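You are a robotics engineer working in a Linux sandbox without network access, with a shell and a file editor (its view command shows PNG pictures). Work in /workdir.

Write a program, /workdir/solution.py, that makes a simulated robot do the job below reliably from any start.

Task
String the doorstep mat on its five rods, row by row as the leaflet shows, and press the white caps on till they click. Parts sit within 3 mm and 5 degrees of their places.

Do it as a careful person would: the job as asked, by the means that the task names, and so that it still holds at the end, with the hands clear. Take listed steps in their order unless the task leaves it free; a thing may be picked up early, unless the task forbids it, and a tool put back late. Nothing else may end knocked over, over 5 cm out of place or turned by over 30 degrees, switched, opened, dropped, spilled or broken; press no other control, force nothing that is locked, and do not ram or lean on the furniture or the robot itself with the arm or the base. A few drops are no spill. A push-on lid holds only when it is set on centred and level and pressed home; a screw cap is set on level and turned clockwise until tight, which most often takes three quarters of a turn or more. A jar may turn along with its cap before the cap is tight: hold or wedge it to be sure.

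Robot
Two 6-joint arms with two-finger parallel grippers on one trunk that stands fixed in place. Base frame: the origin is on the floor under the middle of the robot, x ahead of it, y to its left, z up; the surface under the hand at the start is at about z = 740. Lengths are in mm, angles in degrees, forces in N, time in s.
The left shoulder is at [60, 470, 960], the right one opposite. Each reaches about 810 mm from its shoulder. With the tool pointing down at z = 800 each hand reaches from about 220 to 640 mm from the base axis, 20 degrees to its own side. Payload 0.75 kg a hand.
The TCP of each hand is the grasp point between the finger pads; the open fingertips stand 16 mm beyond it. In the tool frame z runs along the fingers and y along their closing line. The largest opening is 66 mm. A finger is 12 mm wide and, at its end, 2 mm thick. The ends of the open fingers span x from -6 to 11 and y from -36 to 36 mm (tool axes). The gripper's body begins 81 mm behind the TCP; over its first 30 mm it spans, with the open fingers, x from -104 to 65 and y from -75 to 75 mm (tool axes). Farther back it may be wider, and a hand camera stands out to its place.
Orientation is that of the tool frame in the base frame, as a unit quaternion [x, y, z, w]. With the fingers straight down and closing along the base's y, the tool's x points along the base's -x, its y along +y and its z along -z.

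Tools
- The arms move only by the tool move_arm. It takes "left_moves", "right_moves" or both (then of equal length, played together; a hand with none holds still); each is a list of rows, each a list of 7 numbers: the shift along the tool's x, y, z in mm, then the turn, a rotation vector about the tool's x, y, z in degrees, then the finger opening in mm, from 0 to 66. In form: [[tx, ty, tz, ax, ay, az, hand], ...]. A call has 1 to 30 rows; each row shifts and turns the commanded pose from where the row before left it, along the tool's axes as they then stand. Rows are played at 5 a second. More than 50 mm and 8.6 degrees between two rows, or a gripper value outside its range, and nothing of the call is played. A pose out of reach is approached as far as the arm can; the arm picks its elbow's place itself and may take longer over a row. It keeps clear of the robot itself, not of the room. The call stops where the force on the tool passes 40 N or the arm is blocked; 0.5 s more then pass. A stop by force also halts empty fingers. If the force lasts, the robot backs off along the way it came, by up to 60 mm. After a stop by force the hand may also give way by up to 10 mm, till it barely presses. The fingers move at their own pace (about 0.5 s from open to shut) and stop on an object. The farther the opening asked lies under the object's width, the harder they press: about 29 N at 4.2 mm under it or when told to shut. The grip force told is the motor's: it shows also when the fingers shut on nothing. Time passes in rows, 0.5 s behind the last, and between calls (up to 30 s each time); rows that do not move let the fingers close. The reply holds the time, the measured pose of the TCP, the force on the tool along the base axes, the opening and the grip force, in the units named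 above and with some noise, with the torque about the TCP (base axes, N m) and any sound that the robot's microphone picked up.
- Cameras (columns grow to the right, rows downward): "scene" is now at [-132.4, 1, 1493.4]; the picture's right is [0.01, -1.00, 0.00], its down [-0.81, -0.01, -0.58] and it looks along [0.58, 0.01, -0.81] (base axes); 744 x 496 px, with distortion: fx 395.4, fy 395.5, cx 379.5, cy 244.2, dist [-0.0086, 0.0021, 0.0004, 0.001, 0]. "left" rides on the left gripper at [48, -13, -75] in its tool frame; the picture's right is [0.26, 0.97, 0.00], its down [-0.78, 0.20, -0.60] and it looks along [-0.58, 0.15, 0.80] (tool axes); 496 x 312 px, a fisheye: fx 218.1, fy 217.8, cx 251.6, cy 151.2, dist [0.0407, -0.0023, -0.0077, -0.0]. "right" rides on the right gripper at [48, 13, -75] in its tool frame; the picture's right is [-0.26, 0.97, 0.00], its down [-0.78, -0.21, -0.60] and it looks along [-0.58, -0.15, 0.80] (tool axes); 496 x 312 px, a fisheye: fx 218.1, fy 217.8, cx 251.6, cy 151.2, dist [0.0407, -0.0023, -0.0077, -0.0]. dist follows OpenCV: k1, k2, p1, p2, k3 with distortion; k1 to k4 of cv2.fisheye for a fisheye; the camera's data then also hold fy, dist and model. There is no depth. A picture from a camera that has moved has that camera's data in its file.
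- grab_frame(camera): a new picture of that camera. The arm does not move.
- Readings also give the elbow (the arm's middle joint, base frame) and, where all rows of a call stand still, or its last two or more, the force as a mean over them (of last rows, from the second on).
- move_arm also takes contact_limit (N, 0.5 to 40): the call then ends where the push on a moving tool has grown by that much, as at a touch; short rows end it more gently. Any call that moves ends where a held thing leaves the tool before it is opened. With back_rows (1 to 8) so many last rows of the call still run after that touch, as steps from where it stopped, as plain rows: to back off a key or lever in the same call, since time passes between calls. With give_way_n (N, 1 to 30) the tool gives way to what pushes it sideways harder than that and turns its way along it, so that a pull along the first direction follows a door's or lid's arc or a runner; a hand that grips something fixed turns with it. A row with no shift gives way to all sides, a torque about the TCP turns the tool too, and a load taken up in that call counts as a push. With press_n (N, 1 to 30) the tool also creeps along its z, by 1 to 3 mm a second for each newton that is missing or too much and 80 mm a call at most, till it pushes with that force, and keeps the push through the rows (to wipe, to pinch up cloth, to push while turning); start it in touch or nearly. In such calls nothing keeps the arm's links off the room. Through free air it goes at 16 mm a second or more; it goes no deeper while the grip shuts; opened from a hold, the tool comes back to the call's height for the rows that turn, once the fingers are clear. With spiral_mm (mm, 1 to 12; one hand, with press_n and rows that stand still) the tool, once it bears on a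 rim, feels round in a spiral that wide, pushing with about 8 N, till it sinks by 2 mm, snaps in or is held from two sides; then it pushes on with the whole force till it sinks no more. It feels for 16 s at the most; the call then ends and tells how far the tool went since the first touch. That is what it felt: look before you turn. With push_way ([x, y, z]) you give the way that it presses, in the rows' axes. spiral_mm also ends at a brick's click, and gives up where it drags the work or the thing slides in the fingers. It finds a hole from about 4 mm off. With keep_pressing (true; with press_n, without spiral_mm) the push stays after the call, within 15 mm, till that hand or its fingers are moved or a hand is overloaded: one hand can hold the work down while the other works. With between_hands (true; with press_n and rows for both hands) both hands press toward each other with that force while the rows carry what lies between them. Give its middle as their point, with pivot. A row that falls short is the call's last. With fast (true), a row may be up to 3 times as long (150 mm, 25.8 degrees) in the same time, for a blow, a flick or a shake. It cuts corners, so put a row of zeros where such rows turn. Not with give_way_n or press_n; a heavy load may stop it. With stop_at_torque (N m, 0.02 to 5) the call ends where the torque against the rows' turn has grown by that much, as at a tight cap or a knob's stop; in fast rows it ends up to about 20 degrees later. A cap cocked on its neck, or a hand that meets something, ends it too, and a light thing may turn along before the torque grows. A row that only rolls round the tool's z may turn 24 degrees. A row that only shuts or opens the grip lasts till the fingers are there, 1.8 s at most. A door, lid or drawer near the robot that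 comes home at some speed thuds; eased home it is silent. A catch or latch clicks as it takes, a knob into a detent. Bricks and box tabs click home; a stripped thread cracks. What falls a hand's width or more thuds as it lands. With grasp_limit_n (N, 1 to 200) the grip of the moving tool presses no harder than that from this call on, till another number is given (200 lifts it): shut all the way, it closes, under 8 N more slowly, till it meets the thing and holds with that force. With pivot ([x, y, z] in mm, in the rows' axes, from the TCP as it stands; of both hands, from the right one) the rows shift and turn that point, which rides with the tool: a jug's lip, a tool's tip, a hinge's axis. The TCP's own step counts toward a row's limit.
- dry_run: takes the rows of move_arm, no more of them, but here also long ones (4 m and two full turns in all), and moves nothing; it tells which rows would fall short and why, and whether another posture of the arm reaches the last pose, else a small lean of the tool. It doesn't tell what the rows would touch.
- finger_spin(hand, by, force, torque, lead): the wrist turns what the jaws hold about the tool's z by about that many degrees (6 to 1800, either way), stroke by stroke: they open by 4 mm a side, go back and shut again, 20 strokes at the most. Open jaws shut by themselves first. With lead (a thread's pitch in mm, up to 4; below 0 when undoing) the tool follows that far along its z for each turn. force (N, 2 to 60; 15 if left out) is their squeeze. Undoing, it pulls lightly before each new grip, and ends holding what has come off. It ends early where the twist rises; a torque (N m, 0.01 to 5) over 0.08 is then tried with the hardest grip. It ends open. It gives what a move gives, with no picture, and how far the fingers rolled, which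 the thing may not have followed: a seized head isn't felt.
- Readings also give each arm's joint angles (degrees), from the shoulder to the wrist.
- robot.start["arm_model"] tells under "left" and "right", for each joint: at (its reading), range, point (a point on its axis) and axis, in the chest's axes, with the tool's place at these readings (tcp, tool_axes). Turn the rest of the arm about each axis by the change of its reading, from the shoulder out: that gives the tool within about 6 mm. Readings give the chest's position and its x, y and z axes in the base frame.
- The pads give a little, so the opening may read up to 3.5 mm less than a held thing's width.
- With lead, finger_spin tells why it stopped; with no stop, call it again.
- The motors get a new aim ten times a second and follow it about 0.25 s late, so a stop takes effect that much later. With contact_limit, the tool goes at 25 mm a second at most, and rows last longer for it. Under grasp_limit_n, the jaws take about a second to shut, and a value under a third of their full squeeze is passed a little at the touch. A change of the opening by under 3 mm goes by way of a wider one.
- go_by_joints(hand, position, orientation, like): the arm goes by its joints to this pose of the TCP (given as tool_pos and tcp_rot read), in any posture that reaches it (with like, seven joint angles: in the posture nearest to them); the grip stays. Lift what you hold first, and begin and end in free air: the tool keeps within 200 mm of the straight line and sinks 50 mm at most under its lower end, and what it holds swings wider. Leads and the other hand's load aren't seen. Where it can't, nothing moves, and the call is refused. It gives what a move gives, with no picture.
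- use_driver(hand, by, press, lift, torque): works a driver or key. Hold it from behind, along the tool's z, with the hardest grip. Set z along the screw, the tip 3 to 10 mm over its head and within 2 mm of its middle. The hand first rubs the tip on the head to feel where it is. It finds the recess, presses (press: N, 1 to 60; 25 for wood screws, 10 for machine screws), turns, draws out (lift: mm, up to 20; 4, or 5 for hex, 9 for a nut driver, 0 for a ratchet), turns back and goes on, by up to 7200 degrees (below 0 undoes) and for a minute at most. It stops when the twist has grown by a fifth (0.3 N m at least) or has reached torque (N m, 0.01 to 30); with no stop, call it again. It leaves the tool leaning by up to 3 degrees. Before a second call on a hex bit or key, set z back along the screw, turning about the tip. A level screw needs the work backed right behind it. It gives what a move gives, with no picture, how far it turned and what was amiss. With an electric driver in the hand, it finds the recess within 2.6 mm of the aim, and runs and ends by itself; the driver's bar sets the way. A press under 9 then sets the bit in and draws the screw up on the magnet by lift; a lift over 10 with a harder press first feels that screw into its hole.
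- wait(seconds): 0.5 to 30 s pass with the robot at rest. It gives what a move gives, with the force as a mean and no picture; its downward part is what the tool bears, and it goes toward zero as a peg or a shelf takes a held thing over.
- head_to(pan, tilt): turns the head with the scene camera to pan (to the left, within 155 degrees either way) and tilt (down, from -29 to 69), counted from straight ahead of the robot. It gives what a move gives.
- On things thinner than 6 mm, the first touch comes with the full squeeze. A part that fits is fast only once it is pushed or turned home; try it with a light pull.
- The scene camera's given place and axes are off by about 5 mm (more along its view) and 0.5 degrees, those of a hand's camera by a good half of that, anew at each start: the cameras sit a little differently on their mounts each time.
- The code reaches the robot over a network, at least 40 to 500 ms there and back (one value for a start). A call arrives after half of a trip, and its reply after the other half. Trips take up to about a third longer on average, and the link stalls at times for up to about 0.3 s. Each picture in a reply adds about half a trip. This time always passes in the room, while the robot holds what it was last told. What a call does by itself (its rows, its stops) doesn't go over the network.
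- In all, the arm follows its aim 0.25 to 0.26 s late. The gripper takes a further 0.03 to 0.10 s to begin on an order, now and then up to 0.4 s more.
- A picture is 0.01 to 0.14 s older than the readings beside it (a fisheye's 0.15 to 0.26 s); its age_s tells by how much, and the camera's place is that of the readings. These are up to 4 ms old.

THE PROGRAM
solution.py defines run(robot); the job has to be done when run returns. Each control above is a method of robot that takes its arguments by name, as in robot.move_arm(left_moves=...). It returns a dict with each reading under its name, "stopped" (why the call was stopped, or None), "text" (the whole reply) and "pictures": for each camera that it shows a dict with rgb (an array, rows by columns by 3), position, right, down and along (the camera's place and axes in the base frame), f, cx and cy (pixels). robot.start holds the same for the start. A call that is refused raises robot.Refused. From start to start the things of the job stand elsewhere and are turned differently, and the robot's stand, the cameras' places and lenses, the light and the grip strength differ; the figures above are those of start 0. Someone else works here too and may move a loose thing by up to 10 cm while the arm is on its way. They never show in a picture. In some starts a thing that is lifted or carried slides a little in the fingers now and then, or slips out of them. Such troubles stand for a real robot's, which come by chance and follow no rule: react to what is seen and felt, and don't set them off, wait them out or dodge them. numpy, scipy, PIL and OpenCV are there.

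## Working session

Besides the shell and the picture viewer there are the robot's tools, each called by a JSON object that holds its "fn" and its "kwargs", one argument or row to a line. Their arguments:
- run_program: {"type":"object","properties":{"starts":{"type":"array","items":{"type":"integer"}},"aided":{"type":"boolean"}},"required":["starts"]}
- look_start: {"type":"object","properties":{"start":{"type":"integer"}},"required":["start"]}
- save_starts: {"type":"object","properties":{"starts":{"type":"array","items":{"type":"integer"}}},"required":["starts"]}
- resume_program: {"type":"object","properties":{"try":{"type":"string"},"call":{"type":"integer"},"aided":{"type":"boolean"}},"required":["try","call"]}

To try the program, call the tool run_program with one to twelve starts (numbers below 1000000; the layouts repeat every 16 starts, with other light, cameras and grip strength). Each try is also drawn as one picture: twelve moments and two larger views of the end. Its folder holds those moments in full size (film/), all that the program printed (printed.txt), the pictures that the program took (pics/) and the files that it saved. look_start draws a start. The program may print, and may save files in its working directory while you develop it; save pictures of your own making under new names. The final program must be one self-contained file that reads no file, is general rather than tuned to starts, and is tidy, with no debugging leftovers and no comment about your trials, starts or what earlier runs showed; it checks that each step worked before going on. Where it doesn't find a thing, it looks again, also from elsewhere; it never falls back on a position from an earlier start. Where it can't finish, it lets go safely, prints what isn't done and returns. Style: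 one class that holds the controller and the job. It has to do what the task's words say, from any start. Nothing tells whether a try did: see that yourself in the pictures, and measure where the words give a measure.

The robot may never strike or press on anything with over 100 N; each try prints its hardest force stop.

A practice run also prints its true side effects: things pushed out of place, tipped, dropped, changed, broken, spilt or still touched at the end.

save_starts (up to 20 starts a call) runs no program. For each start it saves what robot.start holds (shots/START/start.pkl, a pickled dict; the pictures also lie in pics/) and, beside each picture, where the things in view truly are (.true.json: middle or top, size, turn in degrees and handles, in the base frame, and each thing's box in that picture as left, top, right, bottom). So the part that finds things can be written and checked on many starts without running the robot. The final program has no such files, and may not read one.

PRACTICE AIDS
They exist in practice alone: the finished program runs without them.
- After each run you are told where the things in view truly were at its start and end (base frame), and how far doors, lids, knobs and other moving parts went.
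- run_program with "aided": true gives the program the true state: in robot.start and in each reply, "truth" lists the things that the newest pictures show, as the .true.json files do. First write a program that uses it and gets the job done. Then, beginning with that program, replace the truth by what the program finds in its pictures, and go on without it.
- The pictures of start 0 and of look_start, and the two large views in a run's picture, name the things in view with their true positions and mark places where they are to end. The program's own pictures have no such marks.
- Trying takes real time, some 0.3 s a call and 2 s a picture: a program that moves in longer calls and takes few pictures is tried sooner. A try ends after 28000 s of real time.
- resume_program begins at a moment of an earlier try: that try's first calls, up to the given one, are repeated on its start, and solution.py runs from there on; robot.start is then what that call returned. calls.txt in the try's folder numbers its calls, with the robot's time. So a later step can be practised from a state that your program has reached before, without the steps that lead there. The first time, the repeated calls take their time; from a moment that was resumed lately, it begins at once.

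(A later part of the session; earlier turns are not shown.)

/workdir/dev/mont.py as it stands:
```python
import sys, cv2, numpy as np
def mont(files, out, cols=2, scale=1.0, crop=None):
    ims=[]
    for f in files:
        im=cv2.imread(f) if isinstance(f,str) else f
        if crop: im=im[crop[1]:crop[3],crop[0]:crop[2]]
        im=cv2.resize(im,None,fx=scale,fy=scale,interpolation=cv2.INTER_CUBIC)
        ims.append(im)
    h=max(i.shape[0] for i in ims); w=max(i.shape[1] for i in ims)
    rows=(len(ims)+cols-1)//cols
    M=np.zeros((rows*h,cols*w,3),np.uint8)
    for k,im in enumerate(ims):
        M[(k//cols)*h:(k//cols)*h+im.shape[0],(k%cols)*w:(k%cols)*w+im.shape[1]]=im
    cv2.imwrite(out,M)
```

{"fn": "run_program", "kwargs": {
  "starts": [0],
  "aided": true
}}

```text
start 0: the program ran to its end; ended at 49 s after 33 calls; force stops 0; side effects: none; picture: runs/003_start0/film.png
truly, at the start (base frame, mm): black mat link middle [392.0, 174.0, 764.0], turned -12.0 degrees; black mat link middle [345.0, 262.0, 764.0], turned -40.0 degrees; round spacer middle [358.0, 472.0, 755.0], turned -46.0 degrees; red mat link middle [313.0, -248.0, 764.0], turned -118.0 degrees; red mat link middle [665.0, -311.0, 764.0], turned -67.0 degrees; round spacer middle [556.0, 247.0, 764.0], turned -109.0 degrees; black mat link middle [569.0, 305.0, 764.0], turned 13.0 degrees; black mat link middle [687.0, 262.0, 764.0], turned -53.0 degrees; round spacer middle [562.0, 466.0, 755.0], turned 136.0 degrees; red mat link middle [357.0, -45.0, 764.0], turned 119.0 degrees; red mat link middle [543.0, -387.0, 764.0], turned 42.0 degrees; round spacer middle [598.0, 413.0, 764.0], turned -80.0 degrees; long edge strip middle [481.0, 13.0, 760.0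], turned 88.0 degrees; rod cap middle [336.0, -469.0, 758.0], turned -17.0 degrees; rod cap middle [441.0, -391.0, 758.0], turned 74.0 degrees; rod cap middle [443.0, -508.0, 749.0], turned 115.0 degrees
truly, at the end (base frame, mm): black mat link middle [392.0, 174.0, 764.0], turned -12.0 degrees; black mat link middle [345.0, 262.0, 764.0], turned -40.0 degrees; round spacer middle [358.0, 472.0, 755.0], turned -46.0 degrees; red mat link middle [313.0, -248.0, 764.0], turned -118.0 degrees; red mat link middle [665.0, -311.0, 764.0], turned -67.0 degrees; round spacer middle [556.0, 247.0, 764.0], turned -109.0 degrees; black mat link middle [569.0, 305.0, 764.0], turned 13.0 degrees; black mat link middle [687.0, 262.0, 764.0], turned -53.0 degrees; round spacer middle [562.0, 466.0, 755.0], turned 136.0 degrees; red mat link middle [357.0, -45.0, 764.0], turned 119.0 degrees; long edge strip middle [481.0, 13.0, 760.0], turned 88.0 degrees; rod cap middle [336.0, -469.0, 758.0], turned -17.0 degrees; rod cap middle [441.0, -391.0, 758.0], turned 74.0 degrees; rod cap middle [443.0, -508.0, 749.0], turned 115.0 degrees; mat edge with rods middle [556.0, -17.0, 841.0], turned -90.0 degrees; mat work board middle [576.0, -17.0, 754.0], turned -90.0 degrees
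tilt': 0, 'foot_top_z': [749.0, 779.0]}, {'name': 'long edge strip', 'centre': [481.0, 13.0, 760.0], 'size': [346.0, 24.0, 22.0], 'yaw': 88.0, 'tilt': 0, 'foot_top_z': [749.0, 771.0]}, {'name': 'rod cap', 'centre': [336.0, -469.0, 758.0], 'size': [20.0, 20.0, 18.0], 'yaw': -17.0, 'tilt': 0, 'foot_top_z': [749.0, 767.0]}, {'name': 'rod cap', 'centre': [441.0, -391.0, 758.0], 'size': [20.0, 20.0, 18.0], 'yaw': 74.0, 'tilt': 0, 'foot_top_z': [749.0, 767.0]}, {'name': 'rod cap', 'centre': [443.0, -508.0, 749.0], 'size': [20.0, 20.0, 18.0], 'yaw': 115.0, 'tilt': 0, 'foot_top_z': [740.0, 758.0]}], 'pictures': {}}
5 left t 9.8 cmd [ 450.  100. 1030.] err [1.7 0.8 6.2] [-0.6 -0.3 -0.2] F [-7.6, 7.8, -3.3] w 66.1 0.0 None []
6 pic left
7 left t 12.1 cmd [ 560.   70. 1000.] err [  0.5  -0.7 -15.2] [1.  1.6 0.4] F [9.1, -11.1, 2.0] w 66.1 0.0 None []
8 pic left
9 left t 13.9 cmd [ 590.  -50. 1000.] err [-22.3  91.6  -3. ] [0.5 0.6 0.2] F [-1.5, 0.8, 1.3] w 66.1 0.0 None []
10 pic left
11 left t 16.2 cmd [ 480.   50. 1000.] err [-20.7  89.6 -12.5] [1.  1.1 0.2] F [6.6, -6.8, 0.9] w 66.1 0.0 None []
12 left t 17.5 cmd [500.  50. 930.] err [-23.8  88.4   8.3] [-0.7 -0.4 -0. ] F [0.5, -1.0, 2.3] w 66.1 0.0 None []
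13 pic left
14 pic scene
15 left t 20.3 cmd [420. 174. 850.] err [-21.2  87.3  -2.2] [-0.2 -0.3 -0.1] F [4.4, -2.7, -1.8] w 66.1 0.1 None []
16 pic left
17 left t 22.0 cmd [392. 174. 810.] err [-20.   89.3   6.6] [-0.7 -0.6  0. ] F [0.8, -0.8, 2.6] w 66.1 0.0 None []
18 pic left
19 left t 25.8 cmd [392. 174. 810.] err [-22.6  88.8   3.9] [-0.6 -0.  -0. ] F [-3.4, 0.9, 0.8] w 66.1 0.0 None []
20 pic left
21 left t 31.3 cmd [392. 174. 810.] err [-22.   89.3   3.3] [-0.4 -0.2 -0.4] F [-0.3, 0.0, 2.5] w 66.1 0.0 None []
22 pic left
23 right t 34.1 cmd [ 420. -391.  900.] err [-4.  -0.9  2.1] [0.7 0.  0. ] F [-6.7, -1.8, 0.4] w 66.1 0.0 None []
24 pic right
25 right t 35.9 cmd [ 420. -391.  800.] err [3.2 1.5 7.4] [ 0.7 -0.8 -0.1] F [1.6, -0.6, 2.9] w 66.1 0.1 None []
26 pic right
27 right t 39.1 cmd [357. -45. 830.] err [ 0.3 -2.5  3.7] [ 0.2 -0.5  0. ] F [-4.7, -7.8, -0.4] w 66.1 0.1 None []
28 right t 40.7 cmd [340. -55. 805.] err [ 3.1 -0.4  1.6] [-0.3 -0.2 -0.6] F [3.6, 2.9, 1.1] w 66.1 0.1 None []
29 pic right
30 right t 44.4 cmd [357. -45. 815.] err [-0.7 -0.9  3.1] [-0.1 -0.2 -0.3] F [-4.0, -5.6, 1.8] w 66.1 0.0 None []
31 pic right
32 right t 48.2 cmd [374. -35. 805.] err [ 0.1 -0.1  3.2] [ 0.1 -0.2 -0.1] F [-7.3, -8.6, 1.2] w 66.1 0.0 None []
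33 pic right
```

```bash
cd /workdir; ls runs/003_start0 runs/003_start0/*/; cut -c1-1200 runs/003_start0/printed.txt | head -70; cat runs/003_start0/calls.txt | head -12 | cut -c1-300; python3 -c "
import pickle
L=pickle.load(open('runs/003_start0/log.pkl','rb'))
print(L[9][2]['text'])
seen={}
for l in L:
    for t in l[2].get('truth',[]): seen[(t['name'],tuple(t['centre']))]=t
for k in sorted(seen): print(seen[k])
"
```

```text
runs/003_start0:
calls.txt
film
film.png
log.pkl
pics
printed.txt
solution.py

runs/003_start0/film/:
00_0s.png
01_6s.png
02_6s.png
03_12s.png
04_17s.png
05_18s.png
06_18s.png
07_26s.png
08_31s.png
09_39s.png
10_44s.png
11_49s.png

runs/003_start0/pics/:
000_left.json
000_left.png
000_right.json
000_right.png
000_scene.json
000_scene.png
004_scene.json
004_scene.png
007_left.json
007_left.png
010_left.json
010_left.png
012_left.json
012_left.png
016_left.json
016_left.png
017_scene.json
017_scene.png
019_left.json
019_left.png
021_left.json
021_left.png
024_left.json
024_left.png
027_left.json
027_left.png
029_right.json
029_right.png
031_right.json
031_right.png
035_right.json
035_right.png
038_right.json
038_right.png
040_right.json
040_right.png
1 left t 2.9 cmd [ 250.  520. 1050.] err [ 3.1  0.2 -2.4] [-0.8  0.3 -0.5] F [6.0, 1.9, 2.3] w 66.1 0.1 None []
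t: 2.9
left_tool_pos: [253.1, 520.2, 1047.6]
left_tcp_rot: [0.004, 1.0, -0.007, -0.003]
left_wrist_force: [6.0, 1.9, 2.3]
left_moment: [0.05, -0.16, 0.02]
left_grip_width: 66.1
left_grasp_force: 0.1
left_joint angles: [-15.2, -30.0, 0.0, 120.4, 0.7, 90.2, -15.6]
left_elbow: [-35.0, 444.1, 1250.0]
right_tool_pos: [374.2, -186.3, 1008.2]
right_tcp_rot: [-0.001, 1.0, -0.003, -0.004]
right_wrist_force: [2.0, 1.7, 1.5]
right_moment: [-0.18, 0.13, 0.01]
right_grip_width: 66.1
right_grasp_force: 0.2
right_joint angles: [42.1, 13.4, 0.0, 82.4, 0.0, 84.9, 41.9]
right_elbow: [154.8, -385.0, 1237.8]
left joints allow a turn about the tool's z of: [160.0, -190.0]
chest position: [-0.1, -0.1, 960.1]
chest axes: [[1.0, 0.0, 0.0], [0.0, 1.0, 0.0], [0.0, 0.0, 1.0]]
head pan, tilt: [0.7, 54.5]
['stopped', 'text', 't', 'left_tool_pos', 'left_tcp_rot', 'left_wrist_force', 'left_moment', 'left_grip_width', 'left_grasp_force', 'left_joint angles', 'left_elbow', 'right_tool_pos', 'right_tcp_rot', 'right_wrist_force', 'right_moment', 'right_grip_width', 'right_grasp_force', 'right_joint angles', 'right_elbow', "left joints allow a turn about the tool's z of", 'chest position', 'chest axes', 'head pan, tilt', 'truth', 'pictures']
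2 right t 5.5 cmd [ 250. -520. 1050.] err [ 2.6  0.1 -1.7] [ 0.8 -0.3  0.2] F [5.3, -2.3, 2.2] w 66.1 0.1 None []
3 pic scene
taken
['stopped', 'text', 'taken', 'truth', 'pictures']
{'stopped': None, 'text': 'left hand would fall short: row 1, 2 (row 1: the arm is stretched; short by 75.0 mm and 0.0 degrees; no clear posture reaches the last pose from here)', 'left hand would fall short': 'row 1, 2 (row 1: the arm is stretched; short by 75.0 mm and 0.0 degrees; no clear posture reaches the last pose from here)', 'truth': [{'name': 'black mat link', 'centre': [392.0, 174.0, 764.0], 'size': [106.0, 24.0, 30.0], 'yaw': -12.0, 'tilt': 0, 'foot_top_z': [749.0, 779.0]}, {'name': 'black mat link', 'centre': [345.0, 262.0, 764.0], 'size': [106.0, 24.0, 30.0], 'yaw': -40.0, 'tilt': 0, 'foot_top_z': [749.0, 779.0]}, {'name': 'round spacer', 'centre': [358.0, 472.0, 755.0], 'size': [24.0, 24.0, 30.0], 'yaw': -46.0, 'tilt': 0, 'foot_top_z': [740.0, 770.0]}, {'name': 'red mat link', 'centre': [313.0, -248.0, 764.0], 'size': [106.0, 24.0, 30.0], 'yaw': -118.0, 'tilt': 0, 'foot_top_z': [749.0, 779.0]}, {'name': 'red mat link', 'centre': [665.0, -311.0, 764.0], 'size': [106.0, 24.0, 30.0], 'yaw': -67.0, 'tilt': 0, 'foot_top_z': [749.0, 779.0]}, {'name': 'round spacer', 'centre': [556.0, 247.0, 764.0], 'size': [24.0, 24.0, 30.0], 'yaw': -109.0, 'tilt': 0, 'foot_top_z': [749.0,
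5 left t 9.8 cmd [ 450.  100. 1030.] err [1.7 0.8 6.2] [-0.6 -0.3 -0.2] F [-7.6, 7.8, -3.3] w 66.1 0.0 None []
6 pic left
7 left t 12.1 cmd [ 560.   70. 1000.] err [  0.5  -0.7 -15.2] [1.  1.6 0.4] F [9.1, -11.1, 2.0] w 66.1 0.0 None []
8 pic left
9 left t 13.9 cmd [ 590.  -50. 1000.] err [-22.3  91.6  -3. ] [0.5 0.6 0.2] F [-1.5, 0.8, 1.3] w 66.1 0.0 None []
10 pic left
11 left t 16.2 cmd [ 480.   50. 1000.] err [-20.7  89.6 -12.5] [1.  1.1 0.2] F [6.6, -6.8, 0.9] w 66.1 0.0 None []
12 left t 17.5 cmd [500.  50. 930.] err [-23.8  88.4   8.3] [-0.7 -0.4 -0. ] F [0.5, -1.0, 2.3] w 66.1 0.0 None []
13 pic left
14 pic scene
15 left t 20.3 cmd [420. 174. 850.] err [-21.2  87.3  -2.2] [-0.2 -0.3 -0.1] F [4.4, -2.7, -1.8] w 66.1 0.1 None []
16 pic left
17 left t 22.0 cmd [392. 174. 810.] err [-20.   89.3   6.6] [-0.7 -0.6  0. ] F [0.8, -0.8, 2.6] w 66.1 0.0 None []
18 pic left
19 left t 25.8 cmd [392. 174. 810.] err [-22.6  88.8   3.9] [-0.6 -0.  -0. ] F [-3.4, 0.9, 0.8] w 66.1 0.0 None []
20 pic left
21 left t 31.3 cmd [392. 174. 810.] err [-22.   89.3   3.3] [-0.4 -0.2 -0.4] F [-0.3, 0.0, 2.5] w 66.1 0.0 None []
22 pic left
23 right t 34.1 cmd [ 420. -391.  900.] err [-4.  -0.9  2.1] [0.7 0.  0. ] F [-6.7, -1.8, 0.4] w 66.1 0.0 None []
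24 pic right
25 right t 35.9 cmd [ 420. -391.  800.] err [3.2 1.5 7.4] [ 0.7 -0.8 -0.1] F [1.6, -0.6, 2.9] w 66.1 0.1 None []
26 pic right
27 right t 39.1 cmd [357. -45. 830.] err [ 0.3 -2.5  3.7] [ 0.2 -0.5  0. ] F [-4.7, -7.8, -0.4] w 66.1 0.1 None []
28 right t 40.7 cmd [340. -55. 805.] err [ 3.1 -0.4  1.6] [-0.3 -0.2 -0.6] F [3.6, 2.9, 1.1] w 66.1 0.1 None []
29 pic right
30 right t 44.4 cmd [357. -45. 815.] err [-0.7 -0.9  3.1] [-0.1 -0.2 -0.3] F [-4.0, -5.6, 1.8] w 66.1 0.0 None []
31 pic right
32 right t 48.2 cmd [374. -35. 805.] err [ 0.1 -0.1  3.2] [ 0.1 -0.2 -0.1] F [-7.3, -8.6, 1.2] w 66.1 0.0 None []
33 pic right
1 2.9 s move_arm
2 5.5 s move_arm
3 5.9 s grab_frame
4 6.4 s dry_run
5 9.8 s move_arm
6 10.1 s grab_frame
7 12.1 s move_arm
8 12.4 s grab_frame
9 13.9 s move_arm
10 14.2 s grab_frame
11 16.2 s move_arm
12 17.5 s move_arm
t: 13.9
left_tool_pos: [567.7, 41.6, 997.0]
left_tcp_rot: [0.0, 0.942, 0.005, 0.337]
left_wrist_force: [-1.5, 0.8, 1.3]
left_moment: [0.13, 0.14, 0.1]
left_grip_width: 66.1
left_grasp_force: 0.0
left_joint angles: [48.5, 59.7, 0.0, 12.5, -29.1, 81.0, 46.1]
left_elbow: [252.0, 254.2, 1059.9]
left hand out of reach, approached as far as the arm can: row 2 (row 2: the arm is stretched; short by 32.0 mm and 0.0 degrees)
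right_tool_pos: [250.4, -521.0, 1047.8]
right_tcp_rot: [0.0, 1.0, 0.008, 0.001]
right_wrist_force: [4.3, 0.5, 1.1]
right_moment: [-0.06, -0.11, -0.04]
right_grip_width: 66.1
right_grasp_force: 0.1
right_joint angles: [-15.9, -30.7, 0.0, 120.9, 0.9, 90.1, -15.9]
right_elbow: [-38.0, -441.9, 1248.0]
left joints allow a turn about the tool's z of: [220.0, -130.0]
chest position: [-0.1, -0.1, 960.1]
chest axes: [[1.0, 0.0, 0.0], [0.0, 1.0, 0.0], [0.0, 0.0, 1.0]]
head pan, tilt: [0.7, 54.5]
{'name': 'black mat link', 'centre': [345.0, 262.0, 764.0], 'size': [106.0, 24.0, 30.0], 'yaw': -40.0, 'tilt': 0, 'foot_top_z': [749.0, 779.0]}
{'name': 'black mat link', 'centre': [392.0, 174.0, 764.0], 'size': [106.0, 24.0, 30.0], 'yaw': -12.0, 'tilt': 0, 'foot_top_z': [749.0, 779.0]}
{'name': 'black mat link', 'centre': [569.0, 305.0, 764.0], 'size': [106.0, 24.0, 30.0], 'yaw': 13.0, 'tilt': 0, 'foot_top_z': [749.0, 779.0]}
{'name': 'black mat link', 'centre': [687.0, 262.0, 764.0], 'size': [106.0, 24.0, 30.0], 'yaw': -53.0, 'tilt': 0, 'foot_top_z': [749.0, 779.0]}
{'name': 'long edge strip', 'centre': [481.0, 13.0, 760.0], 'size': [346.0, 24.0, 22.0], 'yaw': 88.0, 'tilt': 0, 'foot_top_z': [749.0, 771.0]}
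{'name': 'red mat link', 'centre': [313.0, -248.0, 764.0], 'size': [106.0, 24.0, 30.0], 'yaw': -118.0, 'tilt': 0, 'foot_top_z': [749.0, 779.0]}
{'name': 'red mat link', 'centre': [357.0, -45.0, 764.0], 'size': [106.0, 24.0, 30.0], 'yaw': 119.0, 'tilt': 0, 'foot_top_z': [749.0, 779.0]}
{'name': 'red mat link', 'centre': [543.0, -387.0, 764.0], 'size': [106.0, 24.0, 30.0], 'yaw': 42.0, 'tilt': 0, 'foot_top_z': [749.0, 779.0]}
{'name': 'red mat link', 'centre': [665.0, -311.0, 764.0], 'size': [106.0, 24.0, 30.0], 'yaw': -67.0, 'tilt': 0, 'foot_top_z': [749.0, 779.0]}
{'name': 'rod cap', 'centre': [336.0, -469.0, 758.0], 'size': [20.0, 20.0, 18.0], 'yaw': -17.0, 'tilt': 0, 'foot_top_z': [749.0, 767.0]}
{'name': 'rod cap', 'centre': [441.0, -391.0, 758.0], 'size': [20.0, 20.0, 18.0], 'yaw': 74.0, 'tilt': 0, 'foot_top_z': [749.0, 767.0]}
{'name': 'rod cap', 'centre': [443.0, -508.0, 749.0], 'size': [20.0, 20.0, 18.0], 'yaw': 115.0, 'tilt': 0, 'foot_top_z': [740.0, 758.0]}
{'name': 'rod cap', 'centre': [623.0, -509.0, 749.0], 'size': [20.0, 20.0, 18.0], 'yaw': 76.0, 'tilt': 0, 'foot_top_z': [740.0, 758.0]}
{'name': 'round spacer', 'centre': [358.0, 472.0, 755.0], 'size': [24.0, 24.0, 30.0], 'yaw': -46.0, 'tilt': 0, 'foot_top_z': [740.0, 770.0]}
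{'name': 'round spacer', 'centre': [556.0, 247.0, 764.0], 'size': [24.0, 24.0, 30.0], 'yaw': -109.0, 'tilt': 0, 'foot_top_z': [749.0, 779.0]}
{'name': 'round spacer', 'centre': [562.0, 466.0, 755.0], 'size': [24.0, 24.0, 30.0], 'yaw': 136.0, 'tilt': 0, 'foot_top_z': [740.0, 770.0]}
{'name': 'round spacer', 'centre': [598.0, 413.0, 764.0], 'size': [24.0, 24.0, 30.0], 'yaw': -80.0, 'tilt': 0, 'foot_top_z': [749.0, 779.0]}
```

View /workdir/runs/003_start0/film.png

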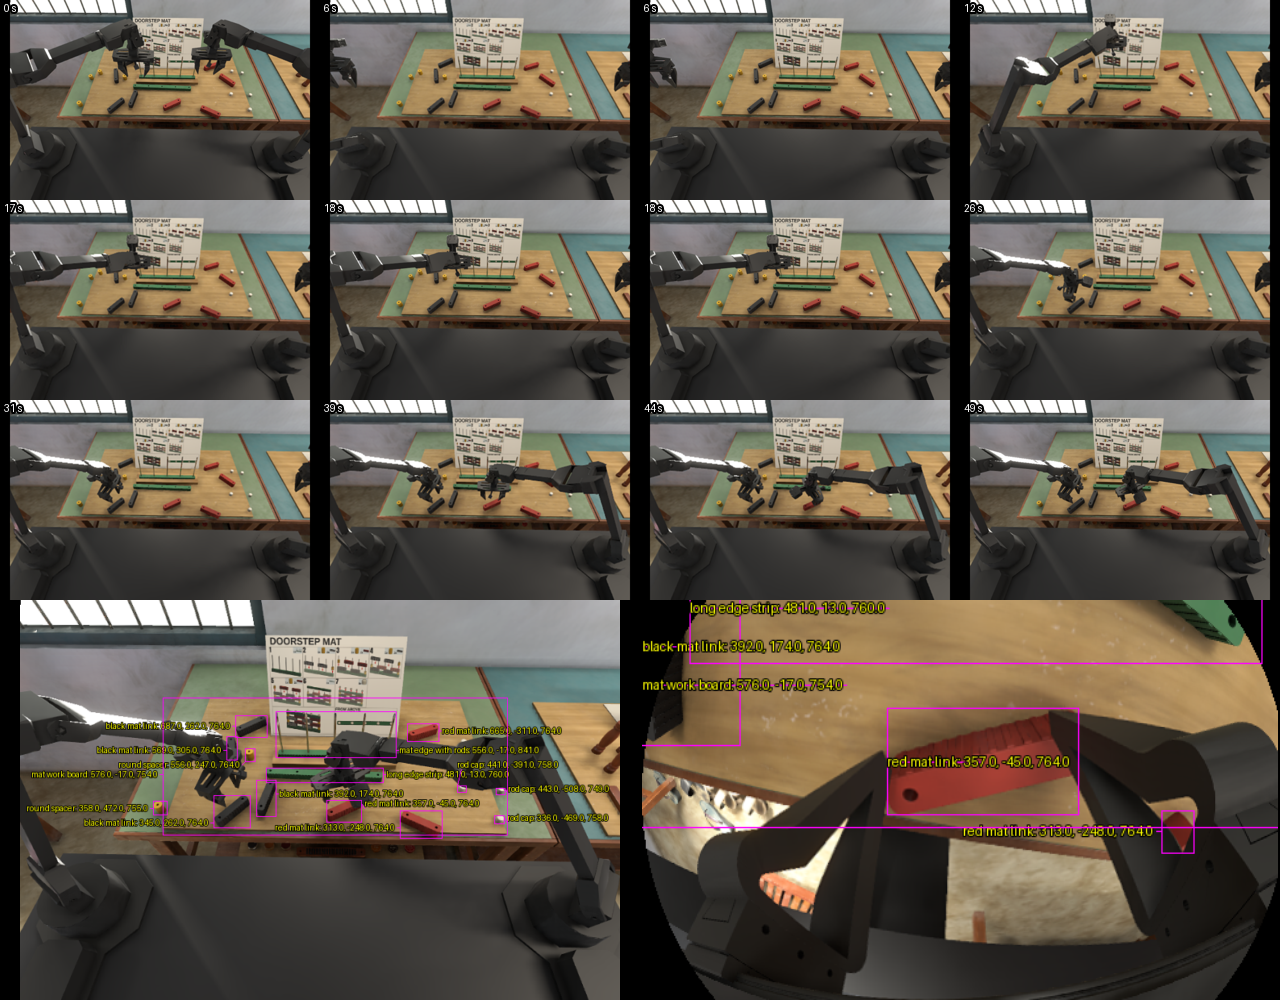

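```bash
cd /workdir; python3 -c "
import sys; sys.path.insert(0,'dev')
from mont import *
P='runs/003_start0/pics/'
mont([cv2.imread(P+f+'.png')[::-1,::-1] for f in ('007_left','010_left','012_left','016_left')],'view/m0.png',2,2)
mont([P+f+'.png' for f in ('019_left','021_left','024_left','031_right','035_right','038_right')],'view/m1.png',2,1.8)
mont([P+'004_scene.png'],'view/m2.png',1,2.2)
"
```

```text
(no output)
```

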